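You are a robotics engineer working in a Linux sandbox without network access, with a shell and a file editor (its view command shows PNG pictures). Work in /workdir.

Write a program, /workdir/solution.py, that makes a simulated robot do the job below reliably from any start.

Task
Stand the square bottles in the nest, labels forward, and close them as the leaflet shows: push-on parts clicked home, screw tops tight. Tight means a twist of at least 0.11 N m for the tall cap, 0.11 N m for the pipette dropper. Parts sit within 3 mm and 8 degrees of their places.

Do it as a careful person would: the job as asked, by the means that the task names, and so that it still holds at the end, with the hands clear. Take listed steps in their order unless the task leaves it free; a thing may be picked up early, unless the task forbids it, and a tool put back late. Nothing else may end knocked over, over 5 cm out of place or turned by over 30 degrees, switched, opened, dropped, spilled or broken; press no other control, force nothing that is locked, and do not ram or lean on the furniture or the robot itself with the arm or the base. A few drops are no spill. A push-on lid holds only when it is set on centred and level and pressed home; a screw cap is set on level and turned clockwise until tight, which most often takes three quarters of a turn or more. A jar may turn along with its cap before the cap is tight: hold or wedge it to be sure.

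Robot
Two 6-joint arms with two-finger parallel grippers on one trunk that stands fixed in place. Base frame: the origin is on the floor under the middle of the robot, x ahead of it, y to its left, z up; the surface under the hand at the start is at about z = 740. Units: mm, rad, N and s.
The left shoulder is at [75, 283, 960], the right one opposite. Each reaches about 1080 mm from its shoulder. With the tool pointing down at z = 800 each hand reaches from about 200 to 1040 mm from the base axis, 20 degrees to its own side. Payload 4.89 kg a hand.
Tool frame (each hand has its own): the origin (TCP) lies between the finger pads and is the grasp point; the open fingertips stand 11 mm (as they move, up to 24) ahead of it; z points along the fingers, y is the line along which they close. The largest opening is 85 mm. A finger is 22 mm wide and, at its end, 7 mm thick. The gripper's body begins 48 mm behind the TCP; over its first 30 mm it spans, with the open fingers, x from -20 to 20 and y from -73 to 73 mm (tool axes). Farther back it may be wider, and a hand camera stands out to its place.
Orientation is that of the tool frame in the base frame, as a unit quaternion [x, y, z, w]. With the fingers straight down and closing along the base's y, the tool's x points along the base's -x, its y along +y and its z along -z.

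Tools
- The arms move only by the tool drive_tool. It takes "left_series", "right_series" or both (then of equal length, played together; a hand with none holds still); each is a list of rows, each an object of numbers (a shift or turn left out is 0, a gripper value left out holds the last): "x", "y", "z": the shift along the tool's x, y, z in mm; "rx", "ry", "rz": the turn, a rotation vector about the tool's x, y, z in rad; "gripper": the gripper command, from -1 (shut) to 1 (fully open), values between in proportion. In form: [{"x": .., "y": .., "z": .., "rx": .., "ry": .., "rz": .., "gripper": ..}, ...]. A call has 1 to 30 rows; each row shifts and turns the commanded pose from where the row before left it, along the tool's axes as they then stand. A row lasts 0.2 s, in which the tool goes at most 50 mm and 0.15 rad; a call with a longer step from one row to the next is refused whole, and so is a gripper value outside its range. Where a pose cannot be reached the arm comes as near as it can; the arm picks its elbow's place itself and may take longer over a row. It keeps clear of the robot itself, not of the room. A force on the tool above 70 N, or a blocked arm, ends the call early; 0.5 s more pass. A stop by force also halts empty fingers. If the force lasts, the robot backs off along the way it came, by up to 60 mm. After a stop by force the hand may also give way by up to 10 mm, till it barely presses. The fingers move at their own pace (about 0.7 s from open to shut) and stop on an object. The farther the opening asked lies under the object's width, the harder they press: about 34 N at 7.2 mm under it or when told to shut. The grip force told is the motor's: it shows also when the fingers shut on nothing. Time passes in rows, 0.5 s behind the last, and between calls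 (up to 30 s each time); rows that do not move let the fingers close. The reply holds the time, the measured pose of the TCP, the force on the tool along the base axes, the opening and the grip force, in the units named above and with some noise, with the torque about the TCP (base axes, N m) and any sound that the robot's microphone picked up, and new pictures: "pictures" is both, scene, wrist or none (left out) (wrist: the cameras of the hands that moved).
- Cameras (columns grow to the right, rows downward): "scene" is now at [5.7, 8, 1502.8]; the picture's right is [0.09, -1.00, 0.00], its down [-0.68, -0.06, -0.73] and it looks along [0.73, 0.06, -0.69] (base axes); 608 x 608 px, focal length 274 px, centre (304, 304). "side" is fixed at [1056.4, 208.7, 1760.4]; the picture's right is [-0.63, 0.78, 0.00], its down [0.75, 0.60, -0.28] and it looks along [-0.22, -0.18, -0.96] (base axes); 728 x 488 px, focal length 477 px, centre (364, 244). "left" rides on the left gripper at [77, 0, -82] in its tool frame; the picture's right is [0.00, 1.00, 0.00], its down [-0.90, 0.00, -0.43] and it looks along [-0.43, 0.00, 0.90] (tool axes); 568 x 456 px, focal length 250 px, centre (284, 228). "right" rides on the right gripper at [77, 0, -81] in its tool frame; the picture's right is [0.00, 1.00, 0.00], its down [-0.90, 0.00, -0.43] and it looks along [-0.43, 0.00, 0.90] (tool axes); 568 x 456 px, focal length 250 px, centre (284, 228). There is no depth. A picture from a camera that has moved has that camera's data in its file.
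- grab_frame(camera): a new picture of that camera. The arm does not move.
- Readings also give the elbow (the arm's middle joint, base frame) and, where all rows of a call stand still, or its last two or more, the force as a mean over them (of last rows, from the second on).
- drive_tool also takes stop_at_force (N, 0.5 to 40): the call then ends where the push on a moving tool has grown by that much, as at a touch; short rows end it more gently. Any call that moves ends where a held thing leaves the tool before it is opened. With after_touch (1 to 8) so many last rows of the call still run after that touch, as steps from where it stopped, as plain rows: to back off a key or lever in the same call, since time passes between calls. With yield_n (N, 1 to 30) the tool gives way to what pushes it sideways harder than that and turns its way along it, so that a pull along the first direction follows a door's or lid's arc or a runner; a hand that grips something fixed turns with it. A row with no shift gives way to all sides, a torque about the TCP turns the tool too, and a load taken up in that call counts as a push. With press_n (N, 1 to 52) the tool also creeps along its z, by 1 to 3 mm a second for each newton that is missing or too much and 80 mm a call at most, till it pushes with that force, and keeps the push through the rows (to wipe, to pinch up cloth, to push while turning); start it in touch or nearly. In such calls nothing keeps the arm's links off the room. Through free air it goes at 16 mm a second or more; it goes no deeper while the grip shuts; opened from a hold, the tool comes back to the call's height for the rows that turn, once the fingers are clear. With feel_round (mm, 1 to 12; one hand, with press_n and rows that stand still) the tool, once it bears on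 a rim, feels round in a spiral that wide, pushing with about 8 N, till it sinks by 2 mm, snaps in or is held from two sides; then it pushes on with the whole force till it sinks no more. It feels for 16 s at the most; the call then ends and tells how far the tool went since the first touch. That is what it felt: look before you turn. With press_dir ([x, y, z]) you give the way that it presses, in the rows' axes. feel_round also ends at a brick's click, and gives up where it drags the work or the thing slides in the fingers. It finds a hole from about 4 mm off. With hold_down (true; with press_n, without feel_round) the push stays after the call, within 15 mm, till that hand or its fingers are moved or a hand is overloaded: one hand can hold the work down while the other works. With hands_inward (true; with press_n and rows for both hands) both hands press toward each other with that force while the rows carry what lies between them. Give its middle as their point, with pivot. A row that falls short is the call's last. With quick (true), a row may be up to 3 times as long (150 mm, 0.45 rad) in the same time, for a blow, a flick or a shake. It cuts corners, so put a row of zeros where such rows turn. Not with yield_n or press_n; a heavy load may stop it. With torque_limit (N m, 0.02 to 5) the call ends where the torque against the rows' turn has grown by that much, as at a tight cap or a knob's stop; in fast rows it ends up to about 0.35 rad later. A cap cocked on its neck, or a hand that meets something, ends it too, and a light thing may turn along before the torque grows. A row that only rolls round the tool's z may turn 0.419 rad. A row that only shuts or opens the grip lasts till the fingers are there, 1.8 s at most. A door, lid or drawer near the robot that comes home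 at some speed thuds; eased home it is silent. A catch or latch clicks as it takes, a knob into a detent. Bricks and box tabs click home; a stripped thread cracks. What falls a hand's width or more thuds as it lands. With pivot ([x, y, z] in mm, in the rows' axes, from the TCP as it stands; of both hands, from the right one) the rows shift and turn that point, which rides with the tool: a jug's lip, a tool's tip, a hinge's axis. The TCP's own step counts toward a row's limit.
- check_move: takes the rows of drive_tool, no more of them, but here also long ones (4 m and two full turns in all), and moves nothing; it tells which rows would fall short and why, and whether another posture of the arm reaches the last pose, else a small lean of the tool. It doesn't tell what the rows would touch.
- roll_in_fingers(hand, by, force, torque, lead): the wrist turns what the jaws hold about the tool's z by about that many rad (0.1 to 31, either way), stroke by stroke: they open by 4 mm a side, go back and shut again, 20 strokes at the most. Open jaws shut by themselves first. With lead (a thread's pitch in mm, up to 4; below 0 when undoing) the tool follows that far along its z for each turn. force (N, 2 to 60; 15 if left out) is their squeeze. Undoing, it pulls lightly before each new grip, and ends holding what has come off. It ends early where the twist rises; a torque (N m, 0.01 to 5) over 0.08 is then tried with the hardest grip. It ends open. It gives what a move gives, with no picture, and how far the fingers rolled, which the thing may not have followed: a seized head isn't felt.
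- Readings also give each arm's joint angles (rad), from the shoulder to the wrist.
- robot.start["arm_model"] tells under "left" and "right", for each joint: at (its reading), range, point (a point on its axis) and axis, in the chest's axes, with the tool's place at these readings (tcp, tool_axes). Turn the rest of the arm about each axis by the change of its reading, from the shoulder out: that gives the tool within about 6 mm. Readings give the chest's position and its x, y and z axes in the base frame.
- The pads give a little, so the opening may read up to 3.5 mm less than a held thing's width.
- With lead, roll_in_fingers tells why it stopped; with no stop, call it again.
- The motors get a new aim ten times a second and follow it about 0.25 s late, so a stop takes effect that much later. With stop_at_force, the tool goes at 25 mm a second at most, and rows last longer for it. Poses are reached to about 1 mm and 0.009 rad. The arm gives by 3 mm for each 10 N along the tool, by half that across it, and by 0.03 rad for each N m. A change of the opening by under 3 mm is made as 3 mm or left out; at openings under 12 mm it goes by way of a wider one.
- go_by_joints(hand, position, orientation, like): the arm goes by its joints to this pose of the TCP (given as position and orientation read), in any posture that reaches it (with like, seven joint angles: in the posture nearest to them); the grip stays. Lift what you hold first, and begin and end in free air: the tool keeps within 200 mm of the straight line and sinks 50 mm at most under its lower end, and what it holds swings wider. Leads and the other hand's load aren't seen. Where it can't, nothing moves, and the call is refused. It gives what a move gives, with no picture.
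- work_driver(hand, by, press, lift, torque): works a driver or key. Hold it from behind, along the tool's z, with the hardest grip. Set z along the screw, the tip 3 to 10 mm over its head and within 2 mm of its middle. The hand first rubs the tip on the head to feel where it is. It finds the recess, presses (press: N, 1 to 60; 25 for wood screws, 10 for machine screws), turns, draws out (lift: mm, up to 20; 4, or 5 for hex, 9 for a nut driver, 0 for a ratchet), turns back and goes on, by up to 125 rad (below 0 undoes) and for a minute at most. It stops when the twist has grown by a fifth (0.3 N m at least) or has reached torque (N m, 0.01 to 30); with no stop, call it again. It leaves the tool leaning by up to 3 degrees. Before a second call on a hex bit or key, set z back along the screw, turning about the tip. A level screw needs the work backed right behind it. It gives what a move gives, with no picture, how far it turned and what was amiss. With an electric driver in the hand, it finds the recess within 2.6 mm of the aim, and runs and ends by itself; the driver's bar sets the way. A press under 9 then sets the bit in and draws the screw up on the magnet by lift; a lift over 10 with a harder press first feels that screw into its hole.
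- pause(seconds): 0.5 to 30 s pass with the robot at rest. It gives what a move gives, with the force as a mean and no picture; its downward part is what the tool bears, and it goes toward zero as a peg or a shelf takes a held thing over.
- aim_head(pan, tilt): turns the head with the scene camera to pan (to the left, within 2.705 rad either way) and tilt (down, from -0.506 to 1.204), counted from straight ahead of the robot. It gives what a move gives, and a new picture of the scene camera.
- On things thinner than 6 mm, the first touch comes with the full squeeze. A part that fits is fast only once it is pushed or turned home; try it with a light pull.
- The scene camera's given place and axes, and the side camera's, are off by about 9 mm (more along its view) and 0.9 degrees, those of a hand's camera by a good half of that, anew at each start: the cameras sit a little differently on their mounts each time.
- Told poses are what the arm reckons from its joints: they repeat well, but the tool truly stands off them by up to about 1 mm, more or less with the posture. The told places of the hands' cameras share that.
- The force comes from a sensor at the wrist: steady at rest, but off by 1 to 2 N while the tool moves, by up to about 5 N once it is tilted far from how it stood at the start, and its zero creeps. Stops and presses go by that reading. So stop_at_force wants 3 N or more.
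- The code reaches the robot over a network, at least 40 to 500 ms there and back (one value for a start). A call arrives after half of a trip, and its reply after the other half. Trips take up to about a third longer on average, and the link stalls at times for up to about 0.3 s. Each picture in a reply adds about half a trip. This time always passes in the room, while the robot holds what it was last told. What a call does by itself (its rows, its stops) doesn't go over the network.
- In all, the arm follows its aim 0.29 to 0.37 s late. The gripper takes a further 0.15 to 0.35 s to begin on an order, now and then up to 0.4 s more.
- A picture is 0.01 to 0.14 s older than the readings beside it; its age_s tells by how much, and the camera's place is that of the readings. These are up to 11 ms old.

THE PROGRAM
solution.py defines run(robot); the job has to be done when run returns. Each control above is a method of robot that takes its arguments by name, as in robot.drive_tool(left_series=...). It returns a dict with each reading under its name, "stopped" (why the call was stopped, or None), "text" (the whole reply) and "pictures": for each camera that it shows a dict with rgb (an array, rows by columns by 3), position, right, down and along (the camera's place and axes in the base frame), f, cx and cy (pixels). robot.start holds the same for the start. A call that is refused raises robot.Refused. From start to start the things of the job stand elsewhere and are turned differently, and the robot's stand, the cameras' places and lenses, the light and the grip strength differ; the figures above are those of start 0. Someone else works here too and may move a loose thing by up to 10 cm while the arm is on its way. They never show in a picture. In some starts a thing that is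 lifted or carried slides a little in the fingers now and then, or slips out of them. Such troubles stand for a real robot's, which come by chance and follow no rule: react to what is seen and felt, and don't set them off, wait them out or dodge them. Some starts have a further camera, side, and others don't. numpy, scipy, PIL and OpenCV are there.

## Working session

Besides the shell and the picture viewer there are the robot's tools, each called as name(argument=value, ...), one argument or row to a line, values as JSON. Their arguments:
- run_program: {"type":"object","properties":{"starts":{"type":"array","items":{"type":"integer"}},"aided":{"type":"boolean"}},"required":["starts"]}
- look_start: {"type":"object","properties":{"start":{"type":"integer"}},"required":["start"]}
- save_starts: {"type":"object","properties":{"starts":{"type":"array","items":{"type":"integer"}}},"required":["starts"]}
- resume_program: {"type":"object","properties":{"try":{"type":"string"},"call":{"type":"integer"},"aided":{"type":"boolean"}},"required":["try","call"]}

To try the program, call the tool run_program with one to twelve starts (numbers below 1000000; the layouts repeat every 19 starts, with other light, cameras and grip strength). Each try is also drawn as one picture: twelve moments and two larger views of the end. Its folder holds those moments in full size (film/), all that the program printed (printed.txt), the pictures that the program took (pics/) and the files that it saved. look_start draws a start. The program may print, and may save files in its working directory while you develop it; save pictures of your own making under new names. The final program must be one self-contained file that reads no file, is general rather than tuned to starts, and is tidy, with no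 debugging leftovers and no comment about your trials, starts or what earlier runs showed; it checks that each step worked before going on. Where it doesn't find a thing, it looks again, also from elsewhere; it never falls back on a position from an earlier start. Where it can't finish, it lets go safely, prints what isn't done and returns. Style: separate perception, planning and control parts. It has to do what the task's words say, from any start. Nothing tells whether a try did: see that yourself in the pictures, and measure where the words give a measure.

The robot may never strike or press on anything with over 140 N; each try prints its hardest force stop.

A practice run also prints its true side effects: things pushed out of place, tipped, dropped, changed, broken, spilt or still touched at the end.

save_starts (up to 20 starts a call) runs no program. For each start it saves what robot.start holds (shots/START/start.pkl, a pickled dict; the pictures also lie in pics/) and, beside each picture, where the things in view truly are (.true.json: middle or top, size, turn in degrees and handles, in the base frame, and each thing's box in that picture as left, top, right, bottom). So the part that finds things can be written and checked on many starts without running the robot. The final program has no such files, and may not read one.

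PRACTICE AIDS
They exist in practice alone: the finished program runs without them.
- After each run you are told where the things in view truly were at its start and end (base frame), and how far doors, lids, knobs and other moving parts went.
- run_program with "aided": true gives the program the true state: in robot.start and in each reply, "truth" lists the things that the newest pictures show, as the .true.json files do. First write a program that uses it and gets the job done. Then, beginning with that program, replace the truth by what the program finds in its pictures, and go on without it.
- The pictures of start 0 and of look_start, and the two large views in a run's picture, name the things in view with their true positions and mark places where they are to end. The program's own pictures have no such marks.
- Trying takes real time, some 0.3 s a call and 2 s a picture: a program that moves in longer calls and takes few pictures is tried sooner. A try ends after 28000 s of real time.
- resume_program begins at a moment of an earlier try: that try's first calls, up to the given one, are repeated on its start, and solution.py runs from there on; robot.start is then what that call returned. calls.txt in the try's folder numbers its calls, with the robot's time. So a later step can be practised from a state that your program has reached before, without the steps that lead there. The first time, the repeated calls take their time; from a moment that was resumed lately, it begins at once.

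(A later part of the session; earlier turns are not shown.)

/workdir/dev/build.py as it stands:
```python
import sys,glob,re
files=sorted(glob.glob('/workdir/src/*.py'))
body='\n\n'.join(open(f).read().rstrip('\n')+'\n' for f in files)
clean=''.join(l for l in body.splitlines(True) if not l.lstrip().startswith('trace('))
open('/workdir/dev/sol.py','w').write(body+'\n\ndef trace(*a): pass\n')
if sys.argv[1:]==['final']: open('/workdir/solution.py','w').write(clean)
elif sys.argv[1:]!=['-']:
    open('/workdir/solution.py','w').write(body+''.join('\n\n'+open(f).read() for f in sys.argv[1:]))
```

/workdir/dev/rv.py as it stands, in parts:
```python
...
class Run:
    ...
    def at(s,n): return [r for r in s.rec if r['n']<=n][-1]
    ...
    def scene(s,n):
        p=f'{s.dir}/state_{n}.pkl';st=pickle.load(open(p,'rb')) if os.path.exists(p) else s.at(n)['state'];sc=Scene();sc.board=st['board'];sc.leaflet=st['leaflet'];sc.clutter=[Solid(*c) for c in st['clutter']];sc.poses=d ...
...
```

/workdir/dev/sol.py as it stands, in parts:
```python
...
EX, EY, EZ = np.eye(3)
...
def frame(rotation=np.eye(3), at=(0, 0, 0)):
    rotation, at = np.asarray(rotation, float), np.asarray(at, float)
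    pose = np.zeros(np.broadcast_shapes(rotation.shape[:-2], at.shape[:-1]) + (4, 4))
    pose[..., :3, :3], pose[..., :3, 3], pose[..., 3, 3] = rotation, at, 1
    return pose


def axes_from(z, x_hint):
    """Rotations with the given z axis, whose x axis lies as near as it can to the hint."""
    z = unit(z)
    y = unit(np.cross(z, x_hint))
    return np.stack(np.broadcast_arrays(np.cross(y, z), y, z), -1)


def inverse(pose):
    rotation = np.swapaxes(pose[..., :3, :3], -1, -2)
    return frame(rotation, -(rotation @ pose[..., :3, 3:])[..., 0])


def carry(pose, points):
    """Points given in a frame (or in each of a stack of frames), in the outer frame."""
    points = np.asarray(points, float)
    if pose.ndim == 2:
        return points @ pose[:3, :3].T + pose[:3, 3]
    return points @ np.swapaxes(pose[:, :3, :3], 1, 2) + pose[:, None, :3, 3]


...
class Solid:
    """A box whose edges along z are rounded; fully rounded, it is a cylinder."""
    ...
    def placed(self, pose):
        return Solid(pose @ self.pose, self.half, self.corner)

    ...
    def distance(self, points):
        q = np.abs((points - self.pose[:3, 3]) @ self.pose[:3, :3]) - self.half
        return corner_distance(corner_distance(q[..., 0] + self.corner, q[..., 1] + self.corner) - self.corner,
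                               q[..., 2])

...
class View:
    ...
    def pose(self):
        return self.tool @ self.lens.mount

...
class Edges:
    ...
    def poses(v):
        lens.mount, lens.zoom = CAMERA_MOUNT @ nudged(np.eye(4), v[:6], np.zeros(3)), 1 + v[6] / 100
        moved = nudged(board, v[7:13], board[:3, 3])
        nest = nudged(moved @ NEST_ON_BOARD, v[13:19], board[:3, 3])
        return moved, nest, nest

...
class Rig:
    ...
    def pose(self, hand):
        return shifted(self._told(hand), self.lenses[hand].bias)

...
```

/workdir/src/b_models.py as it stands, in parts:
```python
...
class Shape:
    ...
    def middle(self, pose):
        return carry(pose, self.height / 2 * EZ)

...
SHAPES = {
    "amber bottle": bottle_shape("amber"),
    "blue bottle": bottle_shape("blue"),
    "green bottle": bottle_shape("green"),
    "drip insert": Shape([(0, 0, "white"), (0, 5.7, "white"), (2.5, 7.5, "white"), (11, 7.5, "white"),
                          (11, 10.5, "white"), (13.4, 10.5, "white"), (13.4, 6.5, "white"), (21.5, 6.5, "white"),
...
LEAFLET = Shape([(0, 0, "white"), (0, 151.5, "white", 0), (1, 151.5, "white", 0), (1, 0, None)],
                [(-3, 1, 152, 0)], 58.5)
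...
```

```bash
cd /workdir && cat src/d2_grasps.py src/f3_leaflet.py; sed -n 1,110p src/c4_search.py
```

```text
# ======================================================================================================
# Planning: grasps and transfers
# ======================================================================================================

STAND_OFF = 45.0
LEAFLET_OPENING = 28.0
GRASP = np.dtype([("pose", float, (4, 4)), ("width", float), ("opening", float), ("approach", float, 3),
                  ("cost", float)])


@dataclass
class Transfer:
    """A way to take a thing to a goal pose."""
    hand: str
    grasp: np.ndarray      # the tool's pose in the thing's frame
    width: float
    opening: float
    approach: np.ndarray   # where the tool comes from, in its own frame
    goal: np.ndarray
    cost: float
    final: bool = False


def levelled(name, pose):
    """A round thing's pose, turned about its own axis so that its x axis points up, or ahead if it stands."""
    if name in BOTTLES:
        return pose
    return frame(axes_from(pose[:3, 2], EX if abs(pose[2, 2]) > 0.9 else EZ), pose[:3, 3])


def aligned(name, pose, earlier):
    """A round thing's pose, turned about its own axis to agree with an earlier one."""
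    return pose if name in BOTTLES else frame(axes_from(pose[:3, 2], earlier[:3, 0]), pose[:3, 3])


def load_balls(name, grasp):
    """Small balls, in the tool frame, on a thing that is held."""
    points = carry(inverse(grasp), SHAPES[name].skin(50)[0])
    return points, np.full(len(points), 1.5)


def grasp_family(shape, rotations, width, band, cost):
    """Grasps at these orientations that put a stretch of the shape's axis between the pads; firmer ones cost less."""
    tip, span = fingertip(width), band[1] - band[0]
    i, side, across, depth = grid(range(len(rotations)), (0, 180), np.linspace(-8, 8, 7), [1.6, 3, 4.5, 6, 8, 11, 17])
    poses = (frame(rotations[i] @ spin(EZ, side), np.mean(band) * EZ)
             @ frame(at=np.stack([across, 0 * across, depth - tip], 1)))
    axis = carry(inverse(poses), np.linspace(*band, 15)[:, None] * EZ)
    margins = np.minimum(PAD_HALF_WIDTH - np.abs(axis[..., 0]), tip - axis[..., 2])
    hold = np.minimum(np.clip(margins / 6, 0, 1).mean(1) * max(span / 19, 1), 1)
    centres, radii = hand_balls(round(width))
    gaps = np.min([(s.distance(carry(poses, centres)) - radii + 1.3 * (radii < 5)).min(1) for s in shape.solids], 0)
    grasps = np.zeros(len(poses), GRASP)
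    grasps["pose"], grasps["width"] = poses, width
    grasps["cost"] = cost + 40 * (1 - hold) + 80 * (1 - hold) ** 2 + 0.3 * np.abs(across)
    return grasps[(hold > 0.2) & (gaps > 0)]


@lru_cache(maxsize=None)
def basic_grasps(name):
    """A thing's grasps but for turns about its axis: across it, across its corners and from end to end."""
    shape, band, spare = SHAPES[name], STEPS[name].band, STEPS[name].spare
    leaning = spin(EY, [0, 10, 20, 27, 35, 45, 55, 65, 78, 90, 102, 114, 126, 138, 150]) @ TOOL_DOWN
    families = [grasp_family(shape, leaning, 2 * shape.radius, band, 0)]
    if name in BOTTLES:
        families.append(grasp_family(shape, spin(EZ, 45) @ leaning[5:], 2.6 * shape.radius, band, 45))
    elif shape.height < FULL_OPENING - 15:
        families.append(grasp_family(shape, axes_from([-EX], EY), shape.height, 2 * [shape.height / 2], 20))
    if spare:
        families.append(grasp_family(shape, leaning[[0, 4, 7, 9]], spare[0], spare[1:], 80))
    return np.concatenate(families)


def varied(grasps, count):
    """The few cheapest grasps of each orientation."""
    grasps = grasps[np.argsort(grasps["cost"])]
    tally, keep = Counter(), []
    for rotation in grasps["pose"][:, :3, :3].round(2).reshape(-1, 9):
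        tally[tuple(rotation)] += 1
        keep.append(tally[tuple(rotation)] <= count)
    return grasps[keep]


def picks(name, pose, space_for, failed):
    """The grasps by which one hand can take a thing, each with the opening and the way to come in with."""
    basic, standing = basic_grasps(name), abs(pose[2, 2]) > 0.9
    turns = range(0, 360, 90) if name in BOTTLES else range(0, 360, 15) if standing else range(-54, 55, 9)
    grasps = np.tile(varied(basic, 8) if standing else basic, (len(turns), 1))
    grasps["pose"] = frame(spin(EZ, turns))[:, None] @ grasps["pose"]
    upward = pose[2, :3] @ grasps["pose"][..., :3, :3]
    grasps["cost"] += 45 * np.abs(upward[..., 1])
    grasps = grasps[(upward[..., 2] < -0.25) & (np.abs(upward[..., 1]) < 0.55)]
    for tool in failed:
        grasps["cost"] += np.clip(50 - 1.5 * distance_between(tool, pose @ grasps["pose"]), 0, None)
    found = [grasps[:0]]
    for width in np.unique(grasps["width"]):
        family = grasps[grasps["width"] == width]
        for slack, penalty in ((4, 20), (8, 7), (15, 0)):
            space, tools = space_for(width + slack), pose @ family["pose"]
            gaps = space.clearance(tools)
            family, tools, gaps = family[gaps > 0.1], tools[gaps > 0.1], gaps[gaps > 0.1]
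            chosen = family.copy()
            chosen["opening"] = width + slack
            chosen["cost"] += penalty + 8 * np.maximum(2.5 - gaps, 0)
            chosen["cost"] += 12 * space.arm.strain(space.arm.joints(tools)[0])
            chosen = varied(chosen, 10)
            chosen["cost"] += space.crowding(pose @ chosen["pose"])
            for swerve in (0, -25, 25, -55, 55):
                approach, tools = spin(EY, swerve) @ (-STAND_OFF * EZ), pose @ chosen["pose"]
                free = space.clearance_along(*(tools @ frame(at=k * approach) for k in (1, 0.6, 0.3, 0.12))) > 1
                chosen["approach"] = approach
                found.append(chosen[free])
                chosen = chosen[~free]
    return np.concatenate(found)


def room_to_let_go(tools, space):
    """The least clearance of an opened hand over these tool poses and on its way out along the fingers."""
    return space.clearance_along(*(shifted(tools, rise * EZ) for rise in (2, 90, 40)),
                                 *(backed(tools, share * STAND_OFF) for share in (1, 0.66, 0.33)))


def transfers(name, pose, picks_by_hand, goals, goal_costs, space_for):
    """The ways in which either hand can take a thing to one of the goals, the best first."""
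    found = []
    for hand, grasps in picks_by_hand.items():
        grasps = varied(grasps, max(2, 400 // len(goals)))[:40000 // len(goals)]
        if not len(grasps):
            continue
        i, j = grid(range(len(grasps)), range(len(goals)))
        arm, tools = space_for(hand, 0).arm, goals[j] @ grasps["pose"][i]
        q, within = arm.joints(tools)
        roll = np.abs(q - arm.joints(pose @ grasps["pose"])[0][i])[:, 5]
        costs = (grasps["cost"][i] + goal_costs[j] + 12 * arm.strain(q) + 1.5 * roll
                 + 0.3 * angle_between(tools[:, :3, 2], -EZ)
                 + (0.02 if hand == "right" else -0.02) * (backed(tools, 250)[:, 1, 3] + pose[1, 3]))
        order = np.flatnonzero(within & (tools[:, 2, 2] < 0.05))
        order = order[np.argsort(costs[order])][:5000]
        for width in np.unique(grasps["width"]):
            k = order[grasps["width"][i[order]] == width]
            k = k[space_for(hand, width).clearance(tools[k]) > 0.1]
            k = k[room_to_let_go(tools[k], space_for(hand, width + 8)) > 0.5][:400]
            costs[k] += space_for(hand, width).crowding(tools[k])
            found += [Transfer(hand, *grasps[i[n]].item()[:4], goals[j[n]], costs[n]) for n in k]
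    return sorted(found, key=lambda transfer: transfer.cost)


def staging_poses(name, standing, roll, scene, space_for):
    """Poses just over open ground, standing or lying at a roll, from which a thing is easy to take; their costs."""
    shape, points = SHAPES[name], work_area(scene, 20).reshape(-1, 3)
    points[:, 2] = scene.ground(points)
    even = np.all([scene.ground(points + 42 * way) == points[:, 2] for way in AROUND], 0)
    room = np.min([solid.distance(points + 5 * EZ) for solid in scene.screens(name) + scene.covered], 0)
    local = carry(inverse(scene.board), points)
    costs = (0.3 * np.clip(100 - room, 0, None) + 0.04 * np.abs(local[:, 0]) + 0.04 * np.abs(local[:, 1])
             + 0.1 * np.clip(length(points[:, :2]) - 820, 0, None) + np.where(even & (room > 45), 0, np.inf))
    if standing:
        postures, leans = frame(spin(EZ, np.arange(0, 360, 30))), (0,)
    else:
        height = 2.5 - (shape.quads @ roll[0, :3]).min()
        postures, leans = frame(axes_from(AROUND, EZ), height * EZ - shape.waist * AROUND), (30, 50)
    poses, pose_costs = [], []
    while len(poses) < 10 and np.isfinite(costs.min()):
        poses.append(shifted(postures, points[costs.argmin()]))
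        pose_costs.append(costs.min())
        costs[length(points - points[costs.argmin()]) < 85] = np.inf
    poses, pose_costs = np.concatenate(poses), np.repeat(pose_costs, len(postures))
    lean, swing = grid(leans, (-25, 0, 25))
    next_grasps = backed(frame(spin(EX, swing * (lean > 0)) @ spin(EY, lean) @ TOOL_DOWN, shape.waist * EZ), 45)
    ease = np.mean([np.any([space_for(hand, 45).clearance(poses @ grasp @ frame(spin(EZ, side))) > 6
                            for hand in HANDS for side in (0, 180)], 0) for grasp in next_grasps], 0)
    return poses @ roll, pose_costs + np.interp(ease, [0, 0.3, 1], [150, 35, 0])


def ways_into_seat(name, pose, picks_by_hand, scene, space_for):
    """Transfers into a thing's seat. A push-on part may be let go a little short of it."""
    turn, short = grid([0] if name in BOTTLES else range(0, 360, 15), (1, 3.5, 6) if STEPS[name].ledge else [0])
    across = {hand: grasps[np.abs(grasps["width"] - 2 * SHAPES[name].radius) < 3]
              for hand, grasps in picks_by_hand.items()}
    seats = scene.seat(name) @ frame(spin(EZ, turn), short[:, None] * EZ)
    return [replace(plan, final=True) for plan in transfers(name, pose, across, seats, short ** 2 / 2, space_for)]


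def ways_to_ground(name, pose, picks_by_hand, scene, space_for, extra, to_beat=np.inf):
    """Transfers to open ground, at an extra cost. A bottle is stood up if it can be; all else is laid down."""
    rolls = range(0, 360, 90) if abs(pose[2, 2]) > 0.9 else [-np.degrees(np.arctan2(pose[2, 1], pose[2, 0]))]
    postures = [(False, roll, 60 * (name in BOTTLES)) for roll in rolls]
    postures += [(True, 0, 0 if name in BOTTLES else 200)] * (name in MARKS)
    found = []
    for standing, roll, cost in sorted(postures, key=itemgetter(2)):
        if min([plan.cost for plan in found] + [to_beat]) > extra + cost:
            goals, costs = staging_poses(name, standing, frame(spin(EZ, roll)), scene, space_for)
            found += transfers(name, pose, picks_by_hand, goals, costs + extra + cost, space_for)
    return sorted(found, key=lambda plan: plan.cost)


def plan_transfers(name, pose, hands, scene, space_for, may_seat, detour_cost, failed):
    """Transfers of a loose thing, the best first: into its seat, or else to where it can be taken better.

    Grasps near the tool poses that have failed before cost more.
    """
    by_hand = {hand: picks(name, pose, partial(space_for, hand), failed) for hand in hands}
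    found = ways_into_seat(name, pose, by_hand, scene, space_for) if may_seat else []
    found += ways_to_ground(name, pose, by_hand, scene, space_for, detour_cost, found[0].cost if found else np.inf)
    return sorted(found, key=lambda plan: plan.cost)


def poses_from_above(point, space, all_round):
    """Upright tool poses at a point, the best first, with their costs. The wrist may have to turn all round."""
    tools = frame(spin(EZ, np.arange(0, 360, 15)) @ TOOL_DOWN, point)
    q, gaps = space.arm.joints(tools)[0], space.clearance_along(tools, backed(tools, STAND_OFF))
    costs = 2 * np.abs(q[:, 5]) + 12 * space.arm.strain(q) + np.clip(12 - gaps, 0, None) - 3 * q[:, 2]
    costs += space.crowding(tools)
    if all_round:
        costs += 5 * np.clip(5 - gaps[np.isfinite(gaps)].min(initial=5), 0, None)
    return [(tools[i], costs[i]) for i in np.argsort(costs) if gaps[i] > 0]


def leaflet_balls(grasp):
    """Balls, in the tool frame, on the rims of the leaflet's plates; those far from the fingers allow for sag."""
    corners = np.array([(1, 1, 0), (1, -1, 0), (-1, -1, 0), (-1, 1, 0)])
    rim = np.linspace(corners, np.roll(corners, 1, 0), 14, endpoint=False).reshape(-1, 3)
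    points = np.vstack([carry(inverse(grasp) @ plate.pose, rim * plate.half) for plate in LEAFLET.solids[:2]])
    return points, 8 + 0.05 * length(points)


def plan_lift(leaflet, hand, space_for):
    """Ways for a hand with its wrist turned over, from a pinch on the leaflet's near edge up and to its own side."""
    edge = -np.sign(leaflet[0, 1]) * EY
    along, swing, roll = grid(LEAFLET_BALANCE + np.arange(-40, 41, 20), range(-30, 31, 5), (0, 180))
    rotations = spin(EZ, swing) @ axes_from(-edge, EX) @ spin(EZ, roll)
    grasps = backed(frame(rotations, np.outer(along, EX) + 190 * edge - EZ), 8)
    tools, space = leaflet @ grasps, space_for(hand, LEAFLET_OPENING)
    arm = space.arm = space.arm.with_wrist(-1)
    costs = np.abs(swing) + np.abs(along - LEAFLET_BALANCE) / 2 + 8 * arm.strain(arm.joints(tools)[0])
    order = np.argsort(costs + space.crowding(tools))
    for i in order[space.clearance_along(tools[order], backed(tools[order], 70)) > 2][:30]:
        space = space_for(hand, 4, ["leaflet"], leaflet_balls(grasps[i]))
        space.arm, up = arm, arm.way(tools[i], shifted(tools[i], 90 * EZ))
        aside = shifted(tools[i], (0, 620 if hand == "left" else -620, 170))
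        ways = arm.joints(up)[1].all() and space.clearance(aside)[0] > 5 and space.path(up[-1], aside)
        if ways:
            return [up] + ways
    return None
class LeafletLifter:
    """Holds a leaflet that lies over the work aside, and puts it back as it lay."""

    def __init__(self, mover):
        self.mover, self.rig, self.scene = mover, mover.rig, mover.scene
        self.home, self.trail = self.scene.leaflet, []
        self.hand = "right" if self.home[1, 3] > 0 else "left"

    def take(self):
        rig, mover, scene, hand = self.rig, self.mover, self.scene, self.hand
        mover.park(OTHER[hand])
        ways = plan_lift(self.home, hand, mover.space)
        if ways is None:
            raise Trouble("the leaflet is out of the fingers' reach")
        tool = ways[0][0]
        trace("lift", (inverse(self.home) @ tool)[:3].ravel())
        rig.grip(hand, LEAFLET_OPENING)
        mover.set_wrist(hand, -1)
        mover.reach(hand, backed(tool, 70))
        self.trail = [blend(backed(tool, 70), tool, np.linspace(0, 1, 8))]
        if rig.feel(hand, 70 * tool[:3, 2], 6):
            raise Trouble("the fingers met the leaflet's edge")
        trace("around", hand, rig.reply[hand + "_torque"])
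        unladen = rig.load(hand)
        rig.grip(hand, 0)
        trace("pinched", hand, rig.reply[hand + "_torque"])
        self.trail += ways
        rig.follow(hand, ways[:1], 0.15)
        trace("lifted", hand, rig.reply[hand + "_torque"])
        if rig.load(hand) < unladen + 1:
            raise Trouble("the leaflet did not come up")
        rig.follow(hand, ways[1:], 0.4)
        trace("aside", hand, rig.reply[hand + "_torque"])
        scene.leaflet, mover.busy = rig.aim(hand) @ inverse(tool) @ self.home, hand
        scene.covered = [Solid(frame(axes_from(EZ, self.home[:3, 0]), self.home[:3, 3]), (172, 255, 400), 40)]

    def put_back(self):
        """Retraces as much of the way as the hand has come."""
        rig, mover, hand = self.rig, self.mover, self.hand
        mover.park(OTHER[hand])
        self.scene.leaflet, mover.busy = self.home, None
        ways = way_back(self.trail, rig.aim(hand)) if self.trail else []
        if len(ways) > 2:
            rig.follow(hand, ways[:-2], 0.4)
        if len(ways) > 1:
            rig.feel(hand, (ways[-1][0] - rig.aim(hand))[:3, 3], 12)
            trace("back", hand, (rig.pose(hand) - ways[-1][0])[:3, 3], rig.reply[hand + "_torque"])
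        if ways:
            rig.grip(hand, LEAFLET_OPENING + 10)
            rig.withdraw(hand, ways[-1][-1])
        self.trail = []
        mover.set_wrist(hand, 1)
        mover.park(hand)
# ======================================================================================================
# Perception: finding things
# ======================================================================================================

class Scene:
    """Where the board, the leaflet, other clutter and the things of the job are known to be."""

    def __init__(self):
        self.board, self.leaflet, self.clutter, self.poses = None, None, [], {}
        self.nest_on_board = NEST_ON_BOARD
        self.covered = []  # the room over ground that a fallen leaflet covers when it is in its place

    @property
    def nest(self):
        return self.board @ self.nest_on_board

    def move_nest(self, nest):
        """Notes that the nest, which stands loose on the board, has slid with all that is in it."""
        slide = nest @ inverse(self.nest)
        self.poses.update({name: slide @ pose for name, pose in self.poses.items() if self.in_seat(name)})
        self.nest_on_board = inverse(self.board) @ nest

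    def seat(self, name):
        """The pose that a thing is to end in."""
        step = STEPS[name]
        return (self.nest if step.base == "nest" else self.poses[step.base]) @ frame(at=step.seat)

    def in_seat(self, name):
        """Whether a thing was last in or right over its seat."""
        if not {name, STEPS[name].base} <= {"nest", *self.poses}:
            return False
        return self.poses[name][2, 2] > 0.8 and length((self.poses[name] - self.seat(name))[:3, 3] * [1, 1, 0.3]) < 10

    def is_covered(self, name, pose):
        return any(room.distance(SHAPES[name].middle(pose)) < 25 for room in self.covered)

    def note_fall(self, name, point):
        """Notes that a thing is to be looked for on the ground under a point."""
        self.poses[name] = frame(axes_from(EX, EZ), [*point[:2], self.ground(point) + SHAPES[name].radius])

    def ground(self, points):
        """The height of the table, the board or the nest under the points."""
        local = carry(inverse(self.board), points) * [1, 1, 0]
        on_nest = NEST.holds(carry(inverse(self.nest_on_board), local + 28 * EZ))
        return self.board[2, 3] + BOARD.height * BOARD.holds(local + EZ) + NEST.height * on_nest

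    def things(self, *without):
        return [s.placed(pose) for name, pose in self.poses.items() if name not in without for s in SHAPES[name].solids]

    def screens(self, *without):
        """The solids that stand on the table and the board, but for the named things."""
        solids = [s.placed(self.nest) for s in NEST.solids + NEST_FOOT.solids]
        solids += [s.placed(self.board) for s in HOLDERS + SIDE_BENCH]
        if self.leaflet is not None and "leaflet" not in without:
            solids += [s.placed(self.leaflet) for s in LEAFLET.solids]
        if "clutter" not in without:
            solids += self.clutter
        return solids + self.things(*without)

    def obstacles(self, *without):
        return [s.placed(self.board) for s in [TABLE] + BOARD.solids] + self.screens(*without)


class Sight:
    """A view, with a mask of where it shows a given level free of the grippers and of some solids."""

    CELL = 4

    def __init__(self, view, level, solids=()):
        self.view = view
        pixels = np.stack(np.meshgrid(*(np.arange(0, n, self.CELL) for n in view.size)), -1)
        blocked = hidden(view, view.on_level(pixels, level).reshape(-1, 3), solids).reshape(pixels.shape[:2])
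        self.mask = cv2.erode((~blocked & view.contains(pixels)).astype(np.float32), np.ones((3, 3)))

    def paint_at(self, points, paints):
        """The evidence for the paints at points in space, and how far each point is in sight."""
        pixels = self.view.project(points)
        return self.view.paint_at(pixels, paints), sample(self.mask, pixels / self.CELL)


def climb(score, pose, about, spreads, rounds=4, count=150):
    """A random search for a better score near a pose; `about` is a point in the pose's own frame."""
    rng = np.random.default_rng(0)
    for i in range(rounds):
        steps = rng.normal(size=(count, 6)) * spreads * 0.7 ** i * (np.arange(count) > 0)[:, None]
        rotation = Rotation.from_rotvec(np.radians(steps[:, 3:])).as_matrix() @ pose[:3, :3]
        tries = frame(rotation, carry(pose, about) + steps[:, :3] - rotation @ about)
        scores = score(tries)
        pose = tries[scores.argmax()]
    return pose, scores.max()


def find_plates(views, shape, paint, poses, spreads, count):
    """The best few of many poses for a large flat shape, with its paint inside its edges and not outside; scored."""
    sights = [Sight(view, TABLE_HEIGHT) for view in views]
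    half = np.array([shape.radius, shape.radius + shape.stretch, 0])
    rim = np.array([(x, y, 0) for x, y in zip(*grid(*2 * [np.linspace(-1, 1, 11)])) if max(abs(x), abs(y)) == 1])

    def score(tries, band):
        points = carry(tries, np.vstack([rim * (half - band), rim * (half + band)]) + shape.height * EZ)
        found = [sight.paint_at(points, PAINTS.index(paint)) for sight in sights]
        votes = sum(seen * (np.minimum(evidence, 0.5) - 0.25) for evidence, seen in found)
        return (votes[:, :len(rim)].sum(1) - 0.5 * votes[:, len(rim):].sum(1)) / len(rim)

    scores = np.concatenate([score(chunk, 24) for chunk in np.array_split(poses, len(poses) // 1500 + 1)])
    found = []
    for _ in range(count):
        seed = poses[scores.argmax()]
        scores[length((poses - seed)[:, :3, 3]) + 3 * angle_between(poses[:, :3, 1], seed[:3, 1]) < 45] = -np.inf
        seed, _ = climb(partial(score, band=16), seed, np.zeros(3), spreads, 3)
```

```bash
cd /workdir && cat src/f1_observer.py
```

```text
# ======================================================================================================
# Control: looking around
# ======================================================================================================

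# Views for the right hand, mirrored for the left: the spot in the board's frame, then the camera's distance, its
# bearing and lean from the spot, and the turn of the fingers' line.
HIGH_VIEWS = [((-20, -190), 420, 0, 0, 80), ((-170, -100), 430, -40, 25, 145)]
LOW_VIEWS = [((20, -20), 260, -30, 25, 150), ((130, -60), 270, -90, 10, 90), ((20, 0), 260, 180, 22, 0),
             ((-60, -200), 270, 60, 20, -70), ((130, -300), 280, 180, 5, 0), ((-70, -300), 280, 0, 10, 140)]
OUTER_VIEWS = [((20, -60), 200, 0, 35, 180), ((240, -90), 260, 180, 25, 0), ((220, -380), 280, 150, 20, -30),
               ((20, -170), 220, -90, 30, 90), ((-200, -380), 280, 30, 10, 180), ((-150, -90), 230, 0, 25, 180)]
SURE = 0.26


@dataclass
class Sighting:
    pose: np.ndarray
    oriented: bool  # whether its marks have shown which way round the thing is
    views: list


class Observer:
    """Moves the cameras about, finds the things in their pictures and keeps the scene up to date."""

    def __init__(self, mover):
        self.mover, self.rig, self.scene = mover, mover.rig, mover.scene
        self.overviews, self.leads = [], {}

    def look(self, hand, spot, distances, directions, cost_of, without=(), space=None):
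        """A view of a spot from the pose that costs least, as far as one is within reach; else None."""
        space, eyes = space or self.mover.space(hand), spot + distances[0] * directions
        directions = directions[~np.any([solid.blocks(eyes, spot) for solid in self.scene.screens(*without)], 0)]
        if not len(directions):
            return None
        poses, toward = view_poses(spot, distances, directions)
        q, within = space.arm.joints(poses)
        poses, toward, q = poses[within], toward[within], q[within]
        costs = (cost_of(poses, toward) + 15 * space.arm.strain(q) + 0.1 * angle_between(poses[:, :3, 2], -EZ)
                 + 0.3 * length((poses @ CAMERA_MOUNT)[:, :3, 3] - spot)
                 + 4 * length(q - space.arm.joints(self.rig.aim(hand))[0]))
        free = (pose for chunk in np.array_split(np.argsort(costs), len(costs) // 300 + 1)
                for pose in poses[chunk][space.clearance(poses[chunk]) > 14][::12])
        if any(self.mover.go(hand, pose, space) for pose in itertools.islice(free, 3)):
            return self.rig.view(hand)
        return None

    def another_view(self, hand, name, pose, views, bearing=np.zeros(3)):
        """A close view of a thing from as new a side as can be, or from about a given bearing."""
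        shape = SHAPES[name]
        spot = shape.middle(pose) if pose[2, 2] < 0.9 or name in BOTTLES else carry(pose, 0.8 * shape.height * EZ)

        def cost_of(_, toward):
            apart = np.min([angle_between(toward, view.eye - spot) for view in views], 0, initial=65)
            return np.abs(angle_between(toward, EZ) - 42) / 2 - 1.5 * apart - 200 * (toward @ bearing).clip(None, 0.7)

        return self.look(hand, spot, np.array([150, 190, 240]) + 0.6 * shape.height, dome([12, 26, 40, 52, 64]),
                         cost_of, [name, STEPS[name].base, *STEPS[name].after, "clutter"])

    def tour(self, hand, stops, headroom):
        """Views from a list of stops, keeping some headroom over the whole table."""
        side, views = 1 if hand == "right" else -1, []
        self.mover.headroom = headroom
        try:
            for (x, y), distance, bearing, lean, turn in stops:
                wanted, fingers = spin(EZ, side * bearing) @ spin(EY, lean) @ EZ, heading(90 + side * turn)

                def cost_of(poses, toward):
                    return angle_between(toward, wanted) + 0.5 * angle_between(poses[:, :3, 1], fingers)

                views.append(self.look(hand, carry(self.scene.board, (x, side * y, 60)), [distance - 50, distance + 10],
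                                       dome([0, 12, 24, 36, 48]), cost_of, [*STEPS, "leaflet", "clutter"]))
            self.mover.park(hand)
        finally:
            self.mover.headroom = 0.0
        return [view for view in views if view]

    def tour_with_both(self, stops, headroom):
        for hand in HANDS:
            self.mover.park(hand)
        views = [view for hand in HANDS for view in self.tour(hand, stops, headroom)]
        if not views:
            raise Trouble("the cameras cannot get over the table")
        return views

    def survey(self):
        """Finds the board, the leaflet and the loose things, and calibrates the hands' cameras on the board."""
        rig, scene, views, boards = self.rig, self.scene, {}, {}
        for hand in HANDS:
            rig.line(hand, shifted(rig.aim(hand), max(1, TABLE_HEIGHT + 350 - rig.aim(hand)[2, 3]) * EZ), 1)
            views[hand] = [rig.view(hand)]
            rig.lenses[hand].cast = colour_cast(views[hand])
        for head in (None, (0.0, 0.85), (0.4, 0.75), (-0.4, 0.75)):
            board, score = find_board([rig.head_view(head), *views["left"], *views["right"]])
            trace("board", board[:3, 3], score)
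            if score > 0.1:
                scene.board = board
                break
        else:
            raise Trouble("the board is not to be seen")
        for hand in HANDS:
            views[hand] += self.tour(hand, HIGH_VIEWS, 270)
            rig.lenses[hand].cast = colour_cast(views[hand])
            scene.board = calibrate(views[hand], scene.board, [], (14, 10, 6, 3))
        leaflet, support = find_leaflet(views["left"] + views["right"], scene)
        scene.leaflet = leaflet if support > 0.3 else None
        cover = [] if scene.leaflet is None else [solid.placed(leaflet) for solid in LEAFLET.solids]
        for hand in HANDS:
            views[hand] += self.tour(hand, LOW_VIEWS, 98)
            boards[hand] = calibrate(views[hand], scene.board, cover, (6, 3, 2, 2))
        middle = blend(boards["left"], boards["right"], [0.5])[0]
        scene.board = frame(axes_from(EZ, middle[:3, 0]), middle[:3, 3])
        for hand in HANDS:
            rig.lenses[hand].bias = scene.board[:3, 3] - boards[hand][:3, 3]
        trace("survey", scene.board[:3, 3], rig.lenses["left"].bias, "leaflet", leaflet[:3, 3], support)
        self.take_stock(views["left"][1:] + views["right"][1:], STEPS)

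    def take_stock(self, views, names):
        """Notes where the views of the whole table suggest that the named things are."""
        self.overviews = views
        self.scene.clutter = find_clutter(views, self.scene)
        for name, leads in find_leads(views, names, self.scene).items():
            self._note_leads(name, leads)

    def _note_leads(self, name, leads):
        self.scene.poses.pop(name, None)
        self.leads[name] = leads[1:]
        if leads:
            self.scene.poses[name] = leads[0]

    def _leads(self, name):
        return ([self.scene.poses[name]] if name in self.scene.poses else []) + self.leads.get(name, [])

    def _follow_leads(self, name, leads):
        """Looks closely at one lead after the other till the thing is seen."""
        sighting = next(filter(None, (self.inspect(name, lead) for lead in leads)), None)
        self._note_leads(name, [sighting.pose] if sighting else [])
        return sighting

    def locate(self, name, loose):
        """Finds a loose thing: where it was last seen, where else it seemed to be, or by going over the table."""
        sighting = self._follow_leads(name, self._leads(name))
        for stops in (LOW_VIEWS, OUTER_VIEWS):
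            if sighting is None:
                self.take_stock(self.tour_with_both(stops, 98), loose)
                sighting = self._follow_leads(name, self._leads(name))
        return sighting

    def find_covered(self, hand, loose):
        """While the leaflet is held aside, finds the loose things that lay under it; gives their sightings."""
        sightings = {}
        for name, leads in find_leads(self.tour(hand, LOW_VIEWS, 98), loose, self.scene).items():
            in_the_open = [lead for lead in self._leads(name) + leads if not self.scene.is_covered(name, lead)]
            sighting = self._follow_leads(name, [lead for lead in leads if self.scene.is_covered(name, lead)])
            if sighting:
                sightings[name] = sighting
            else:
                self._note_leads(name, in_the_open)
        return sightings

    def find_leaflet_again(self):
        leaflet, support = find_leaflet(self.tour_with_both(HIGH_VIEWS, 270), self.scene)
        trace("leaflet", leaflet[:3, 3], support)
        if support > 0.3:
            self.scene.leaflet = leaflet

    def look_over_nest(self, bottles):
        """Notes where the nest now stands; gives the poses of those of the seated bottles that are tipped."""
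        views = self.tour_with_both(LOW_VIEWS[:2], 98)
        self.scene.move_nest(find_nest(views, self.scene))
        poses = {name: find_tipped(views, name, self.scene) for name in bottles}
        return {name: pose for name, pose in poses.items() if pose is not None}

    def inspect(self, name, pose):
        """Looks closely at a loose thing that should be about a pose; None if it is not there."""
        shape, views, earlier, sighting = SHAPES[name], [], pose, None
        hands = list(HANDS if pose[1, 3] > 0 else HANDS[::-1])
        self.scene.poses[name] = pose
        while hands and len(views) < (6 if sighting else 4):
            self.mover.park(OTHER[hands[0]])
            view = self.another_view(hands[0], name, pose, views)
            if view is None:
                hands.pop(0)
                continue
            views.append(view)
            best, score = (search(views[-3:], name, self.scene, carry(pose, shape.waist * EZ)) + [(pose, 0)])[0]
            trace("seen", name, [view], best, score, pose)
            if score > 0.5 * SURE:
                pose = self.scene.poses[name] = best
            elif len(views) > 1:
                break
            if len(nearest_views(views[-3:], shape.middle(pose), [], 2)) > 1 and score > SURE:
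                unmoved = name in BOTTLES and length(shape.middle(pose) - shape.middle(earlier)) < 6
                turned = right_way_round(views + int(unmoved) * self.overviews, name, pose, self.scene.screens(name))
                sighting = Sighting(levelled(name, pose if turned is None else turned), turned is not None, views[-3:])
                if sighting.oriented or name in BOTTLES and pose[2, 2] < 0.9:
                    break
        return sighting

    def recheck(self, name, hand, sighting):
        """The pose of a thing as the hand that is about to take it sees it; None if it is no longer there."""
        shape, pose, view, solids = SHAPES[name], sighting.pose, self.rig.view(hand), self.scene.screens(name)
        seen, _ = fit_pose(sighting.views + [view, view], shape, pose, resting_spreads(pose), (4, 2), solids)
        support = fit_pose([view], shape, seen, 6 * [0.1], (2,), solids)[1]
        moved, better = fit_pose([view], shape, pose, [5, 5, 0.05, 0.2, 0.2, 10], (10, 6, 3, 2), solids)
        if better > support + 0.25:
            seen, support = moved, better - 0.15
        trace("pre", name, [view], seen, support, pose)
        return aligned(name, seen, pose) if support > 0.25 else None

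    def measure_held(self, name, hand, grasp, later, base):
        """Looks, with both hands' cameras, how a thing sits in the fingers; gives the grasp that this makes.

        The hand that looks on keeps clear of the tool poses that the other one is to take later. With a base (a
        shape and its pose), the thing is measured against that.
        """
        rig, shape, solids = self.rig, SHAPES[name], self.scene.screens()
        tool = rig.pose(hand)
        pose, directions = tool @ inverse(grasp), dome([35, 50, 62, 74, 84])
        spot, points = shape.middle(pose), carry(pose, shape.skin(40)[0])
        cover = solids + [solid.placed(tool) for solid in hand_solids(rig.opening(hand))]
        eyes, points = np.repeat(spot + 200 * directions, len(points), 0), np.tile(points, (len(directions), 1))
        covered = np.any([solid.blocks(points, eyes) for solid in cover], 0).reshape(len(directions), -1).mean(1)

        def cost_of(_, toward):
            return 120 * covered[(toward @ directions.T).argmax(1)] - 70 * np.abs(toward @ tool[:3, 1]).clip(0, 0.75)

        space = self.mover.space(OTHER[hand])
        space.solids += [solid.placed(pose).grown(10) for solid in shape.solids]
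        space.other_balls = rig.balls(hand, later)
        other = self.look(OTHER[hand], spot, np.array([135, 175, 230]) + 0.6 * shape.height, directions[covered < 0.7],
                          cost_of, space=space)
        views = [view for view in (other, rig.view(hand)) if view]
        if base:
            views = [anchored(view, *base, [s.placed(pose).grown(2) for s in shape.solids]) for view in views]
        tool = rig.pose(hand)
        seen, support = fit_held(views, shape, tool, tool @ inverse(grasp), solids)
        trace("held", name, views, seen, support, pose)
        if support < 0.25:
            raise Trouble("it cannot be made out in the fingers")
        return inverse(aligned(name, seen, pose)) @ tool

    def measure_seated(self, name):
        """Looks at a thing that should be in or over its seat; None if it is not there."""
        shape, seat, solids = SHAPES[name], self.scene.seat(name), self.scene.screens(name)
        top = carry(seat, 0.8 * shape.height * EZ)
        hands = sorted(HANDS, key=lambda hand: -length(self.rig.pose(hand)[:3, 3] - top))
        near = [hand for hand in hands if length((self.rig.pose(hand) @ CAMERA_MOUNT)[:3, 3] - top) < 300]
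        views = nearest_views([self.rig.view(hand) for hand in near], top, self.scene.screens(*STEPS), 2)
        for hand in (hands[0], *hands):
            if len(views) < 2 or angle_between(views[-1].eye - top, views[-2].eye - top) < 30:
                views += filter(None, [self.another_view(hand, name, seat, views)])
        if not views:
            raise Trouble("its seat cannot be seen")
        pose, support = max((fit_pose(views, shape, shifted(seat, (STEPS[name].rest + rise) * EZ), [2, 2, 3, 4, 4, 4],
                                      (5, 3, 2), solids) for rise in (0, -3, 5, 11, 20)), key=SECOND)
        trace("seated", name, views, pose, support, seat)
        if support < 0.33:
            return None
        if name not in BOTTLES:
            return Sighting(levelled(name, pose), True, views)
        turned = right_way_round(views, name, pose, solids)
        if turned is None:
            views += filter(None, [self.another_view(hands[0], name, pose, [], seat[:3, 0])])
            turned = right_way_round(views, name, pose, solids)
        return Sighting(pose if turned is None else turned, True, views)
```

```bash
cd /workdir && ls runs | tail -15; cat dev/lg.sh; cat dev/rv.py; bash dev/lg.sh runs/033_start1014 1 130 170 | head -120
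```

```text
030_start3
031_start54
032_start54
033_start1003
033_start1014
033_start1017
033_start1025
033_start1027
033_start1031
033_start1038
033_start1040
033_start1047
033_start1054
033_start34
033_start54
#!/bin/bash
# lg.sh run from to
awk -v a=$2 -v b=$3 '{n=substr($1,2)+0; if(n>=a&&n<=b) print}' /workdir/runs/$1/log.txt | sed 's/  */ /g; s/\[ /[/g; s/ \]/]/g; s/stopped in row [0-9]* ([a-z]* hand): //' | cut -c1-${4:-170}
import pickle,glob,time,sys,os
from sol import *
import sol
from data import overlay
np.set_printoptions(suppress=True,precision=2,linewidth=220)
def stream(p):
    out=[]
    with open(p,'rb') as f:
        while True:
            try: out.append(pickle.load(f))
            except EOFError: return out
class Run:
    def __init__(s,name):
        s.name=name;s.dir=f'/workdir/runs/{name}';s.rec=stream(s.dir+'/views.pkl');s.start=int(name.split('start')[1])
        F=sorted([f for f in glob.glob(s.dir+'/pics/*.png') if not os.path.basename(f).startswith('000') and 'scene' not in f],key=lambda f:int(os.path.basename(f).split('_')[0]))
        for r,f in zip(s.rec,F[-len(s.rec):]): r['file']=f;assert r['hand'] in f,(r['n'],f)
        s.S=pickle.load(open(f'/workdir/shots/{s.start%19}/start.pkl','rb'));s.arms={h:Arm(h,s.S) for h in HANDS}
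        s.lens={h:Lens(*l) for h,l in s.rec[-1]['state']['lens'].items()}
    def at(s,n): return [r for r in s.rec if r['n']<=n][-1]
    def view(s,r):
        v=View(dict(rgb=cv2.imread(r['file'])[...,::-1].copy(),f=r['f'],cx=284,cy=228),r['carrier'],s.lens[r['hand']],[Solid(*a) for a in r['screens']]);v.n=r['n'];v.rec=r;return v
    def views(s,a,b): return [s.view(r) for r in s.rec if a<=r['n']<=b]
    def scene(s,n):
        p=f'{s.dir}/state_{n}.pkl';st=pickle.load(open(p,'rb')) if os.path.exists(p) else s.at(n)['state'];sc=Scene();sc.board=st['board'];sc.leaflet=st['leaflet'];sc.clutter=[Solid(*c) for c in st['clutter']];sc.poses=dict(st['poses']);return sc
    def fits(s): return stream(s.dir+'/fits.pkl')
    def first(s): return min(int(f.split('_')[-1][:-4]) for f in glob.glob(s.dir+'/state_*.pkl'))
def sheet(T,n,out='/workdir/pics/m1.png'):
    cv2.imwrite(out,np.vstack([np.hstack((T[i:i+n]+n*[0*T[0]])[:n]) for i in range(0,len(T),n)])[...,::-1])
def blame(arm,solids,tool,opening):
    q=arm.joints(tool[None])[0];c,r=arm.balls(q);hc,hr=hand_balls(round(opening));C=np.vstack([c[0],carry(tool,hc)]);Rr=np.r_[r+10,hr+4*(hr>5)]
    D=np.array([s.distance(C)-Rr for s in solids]);i,j=np.unravel_index(D.argmin(),D.shape);return round(D.min(),1),int(i),('link%d'%j if j<len(r) else 'hand%s'%hc[j-len(r)].round().tolist())
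def arm_report(R,sc,h,tool):
    arm=R.arms[h];q=arm.joints(tool[None])[0];c,r=arm.balls(q);S=sc.obstacles();D=np.array([s.distance(c[0])-r for s in S])
    print('tool',tool[:3,3],tool[:3,2],'q',q)
    for i in np.argsort(D.min(1))[:2]: j=D[i].argmin();print(' solid',i,np.round(S[i].half),'ball',j,'gap %.1f'%D[i,j],c[0,j],round(r[j]))awk: fatal: cannot open file `/workdir/runs/runs/033_start1014/log.txt' for reading: No such file or directory
```

```bash
cd /workdir; bash dev/lg.sh 033_start1014 295 360 190 | head -70
```

```text
#297 screw [-0.1 -1. -3.3]: F [-1.3 0. -0.8] w 43.6 | fingers rolled: 8.116 strokes: 5 stopped: the twist at the wrist rose to the torque asked for
#298 BEGIN pour spout real 999 cpu 80 sim 912
#327 leads dust cap [521. 245. 747.] 0.53 [520.0, 246.0, 748.0]
#327 leads pipette dropper [464. -15. 754.] 0.38 [815. 122. 754.] 0.22 [799. -25. 763.] 0.05 [466.0, -13.0, 754.0]
#327 leads pour spout [839. 98. 752.] 0.15 [484. -8. 752.] 0.14 [713. 97. 760.] 0.13 [829.0, 93.0, 752.0]
#330 seen pour n1 s0.42 at [830. 94.6 751.7] tilt 87 d [-9.2 -3.5 -0.8] 125° err [1. 1.6 -0.3] 90
#333 seen pour n1 s0.42 at [830. 94.6 751.7] tilt 87 d [0. 0. 0.] 0° err [1. 1.6 -0.3] 90
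#333 plan right stage lean 65 waist [-18.1 0. 28.] w 8/12 c205 goal [676. -217. 762.] z [0.1 0.5 -0.9]
#337 pre pour n1 s0.49 at [829.7 94. 751.7] tilt 90 d [-0.3 -0.6 0.] 2° err [0.7 1. -0.3] 90
#340 shut [0.7 -0.5 0.5]: F [-1. 2.2 0.] w 8.8 | 
#341 NO PATH right
#341 NO PATH right
#341 TROUBLE there is no free path @ ['set_down', '_carry_to', 'reach']
#341 NO PATH right
#341 NO PATH right
#341 TROUBLE there is no free path @ ['set_down', '_carry_to', 'reach']
#341 NO PATH right
#341 NO PATH right
#341 NO PATH right
#341 NO PATH right
#341 TROUBLE there is no free path @ ['set_down', '_carry_to', 'reach']
#341 NO PATH right
#341 NO PATH right
#342 END real 1117 cpu 99 {'pour spout': 'there is no free path', 'dust cap': 'it was not begun', 'pipette dropper': 'it was not begun'}
```

```bash
cd /workdir && export OMP_NUM_THREADS=1 && python3 dev/build.py - && cat > dev/t20.py <<'EOF'
from rv import *
R=Run('033_start1014')
r=R.at(337);print(r.keys(),r['state'].keys())
sc=R.scene(337)
print('leaflet',sc.leaflet)
print({k:v[:3,3] for k,v in sc.poses.items()})
print('clutter',[(c.pose[:3,3],c.half) for c in sc.clutter])
home=sc.leaflet
room=Solid(frame(axes_from(EZ, home[:3, 0]), home[:3, 3]), (172, 255, 400), 40)
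print('dist',room.distance(SHAPES['pour spout'].middle(sc.poses['pour spout'])))
print(carry(inverse(room.pose),SHAPES['pour spout'].middle(sc.poses['pour spout'])))
for s in LEAFLET.solids:
    p=s.placed(inverse(room.pose)@home);c=np.array(list(itertools.product((-1,1),repeat=3)))*p.half;print(carry(p.pose,c).round())
EOF
cd dev && python3 t20.py; grep -n "leads\|leaflet" ../runs/033_start1014/log.txt | cut -c1-200 | head -40; ls ../runs/033_start1014 | head -40
```

```text
dict_keys(['n', 'hand', 'carrier', 'f', 'screens', 'T', 'state', 'tools', 'openings', 'file']) dict_keys(['board', 'leaflet', 'clutter', 'poses', 'leads', 'aims', 'lens', 'open', 'covered'])
leaflet [[  0.2   -0.97  -0.12 802.98]
 [  0.84   0.23  -0.49 228.08]
 [  0.51  -0.     0.86 855.96]
 [  0.     0.     0.     1.  ]]
{'amber bottle': array([689.06, -85.02, 761.44]), 'blue bottle': array([690.38, -11.15, 761.44]), 'green bottle': array([691.06,  65.23, 761.44]), 'drip insert': array([689.49, -84.92, 836.84]), 'tall cap': array([689.99, -83.84, 833.94]), 'dust cap': array([518.77, 254.69, 746.05]), 'pipette dropper': array([420.91, -33.6 , 754.83]), 'pour spout': array([841.36, 122.37, 750.24])}
clutter [(array([ 600.1 , -480.37,  759.44]), (np.float32(42.0), np.float32(42.0), np.float32(47.0))), (array([ 630.1 , -470.38,  759.44]), (np.float32(40.0), np.float32(40.0), np.float32(45.0))), (array([ 590.08, -520.37,  759.44]), (np.float32(39.9535), np.float32(39.9535), np.float32(44.9535))), (array([ 640.11, -445.39,  759.44]), (np.float32(36.968998), np.float32(36.968998), np.float32(41.968998))), (array([ 620.05, -590.38,  759.44]), (np.float32(35.968998), np.float32(35.968998), np.float32(40.968998))), (array([ 605.07, -545.37,  759.44]), (np.float32(31.968998), np.float32(31.968998), np.float32(36.968998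))), (array([ 615.06, -565.38,  759.44]), (np.float32(30.984499), np.float32(30.984499), np.float32(35.984497))), (array([ 675.08, -525.4 ,  759.44]), (np.float32(24.984497), np.float32(24.984497), np.float32(29.984497))), (array([ 655.12, -415.39,  759.44]), (np.float32(21.968998), np.float32(21.968998), np.float32(26.968998))), (array([ 660.09, -505.39,  759.44]), (np.float32(20.984499), np.float32(20.984499), np.float32(25.984499)))]
dist -48.342202079637545
[-123.66  -57.02 -104.31]
[[-130. -211.  -79.]
 [-132. -210.  -76.]
 [-129.  210.  -80.]
 [-131.  211.  -77.]
 [ 132. -211.   75.]
 [ 130. -210.   79.]
 [ 133.  210.   74.]
 [ 131.  211.   78.]]
[[ 136. -210. -115.]
 [ 132. -210. -115.]
 [ 136.  210. -116.]
 [ 132.  210. -116.]
 [ 132. -210.   78.]
 [ 128. -210.   77.]
 [ 133.  210.   77.]
 [ 129.  210.   77.]]
[[ 136. -145. -107.]
 [  91. -145. -108.]
 [ 136.  145. -107.]
 [  91.  145. -108.]
 [ 133. -145.   50.]
 [  88. -145.   49.]
 [ 133.  145.   49.]
 [  88.  145.   48.]]
[[ 136. -145. -100.]
 [  46. -145. -102.]
 [ 136.  145. -101.]
 [  46.  145. -102.]
 [ 133. -145.   24.]
 [  43. -145.   22.]
 [ 134.  145.   23.]
 [  44.  145.   22.]]
[[ 136. -145.  -93.]
 [   1. -145.  -96.]
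 [ 136.  145.  -94.]
 [   1.  145.  -96.]
 [ 134. -145.   -2.]
 [  -1. -145.   -4.]
 [ 134.  145.   -2.]
 [  -1.  145.   -5.]]
[[ 135. -145.  -87.]
 [ -45. -145.  -90.]
 [ 136.  145.  -87.]
 [ -44.  145.  -91.]
 [ 134. -145.  -27.]
 [ -46. -145.  -31.]
 [ 135.  145.  -28.]
 [ -45.  145.  -31.]]
[[ 135. -145.  -80.]
 [ -90. -145.  -84.]
 [ 136.  145.  -80.]
 [ -89.  145.  -85.]
 [ 135. -145.  -53.]
 [ -90. -145.  -57.]
 [ 135.  145.  -53.]
 [ -90.  145.  -58.]]
2:#42 survey [670.3 -10.4 739.4] [-0.1 -0.3 -0.5] leaflet [811.2 238.3 859.3] 0.8382554809019499
3:#42 leads amber bottle [ 718. -176.  791.] 0.59 [718.0, -176.0, 791.0]
4:#42 leads blue bottle [ 797. -194.  791.] 0.57 [797.0, -194.0, 791.0]
5:#42 leads green bottle [ 595. -219.  791.] 0.52 [595.0, -219.0, 791.0]
6:#42 leads dust cap [521. 245. 748.] 0.59 [520.0, 246.0, 748.0]
7:#42 leads pipette dropper [809. 126. 761.] 0.17 
8:#42 leads pour spout [829.  93. 752.] 0.31 [648. 153. 759.] 0.12 [736. 132. 760.] 0.11 [829.0, 93.0, 752.0]
9:#42 leads tall cap [823. 100. 753.] 0.17 [ 596. -427.  753.] 0.16 [705. 137. 762.] 0.12 [679.0, 271.0, 764.0]
10:#42 leads drip insert [848.  42. 751.] 0.55 [848.0, 42.0, 751.0]
13:#50   true leaflet [812.0, 241.0, 835.0] 170.0 91
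16:#53   true leaflet [805.0, 230.0, 918.0] 167.0 91
18:#56   true leaflet [804.0, -391.0, 998.0] 167.0 91
20:#70 leads amber bottle [ 718. -176.  791.] 0.70 [718.0, -176.0, 791.0]
21:#70 leads blue bottle [ 797. -195.  791.] 0.64 [797.0, -194.0, 791.0]
22:#70 leads green bottle [ 594. -221.  790.] 0.66 [595.0, -219.0, 791.0]
23:#70 leads dust cap [521. 245. 748.] 0.57 [520.0, 246.0, 748.0]
24:#70 leads pipette dropper [788. 194. 762.] 0.36 [825.  83. 753.] 0.08 [802. -14. 754.] 0.05 [787.0, 194.0, 762.0]
25:#70 leads pour spout [830.  93. 752.] 0.41 [ 608. -415.  752.] 0.12 [802.  -4. 751.] 0.09 [829.0, 93.0, 752.0]
26:#70 leads tall cap [680. 270. 765.] 0.57 [827. 107. 754.] 0.17 [ 596. -418.  756.] 0.15 [679.0, 271.0, 764.0]
27:#70 leads drip insert [848.  42. 751.] 0.52 [848.0, 42.0, 751.0]
46:#124   true leaflet [803.0, 230.0, 835.0] 166.0 91
48:#142   true leaflet [803.0, 230.0, 835.0] 167.0 91
49:#142 leaflet [803.  228.1 856. ] 0.934593950435304
105:#327 leads dust cap [521. 245. 747.] 0.53 [520.0, 246.0, 748.0]
106:#327 leads pipette dropper [464. -15. 754.] 0.38 [815. 122. 754.] 0.22 [799. -25. 763.] 0.05 [466.0, -13.0, 754.0]
107:#327 leads pour spout [839.  98. 752.] 0.15 [484.  -8. 752.] 0.14 [713.  97. 760.] 0.13 [829.0, 93.0, 752.0]
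calls.txt
film
film.png
fits.pkl
log.txt
pics
printed.txt
solution.py
state_142.pkl
state_167.pkl
state_173.pkl
state_197.pkl
state_203.pkl
state_230.pkl
state_235.pkl
state_258.pkl
state_267.pkl
state_290.pkl
state_298.pkl
state_42.pkl
tiles
views.pkl
```

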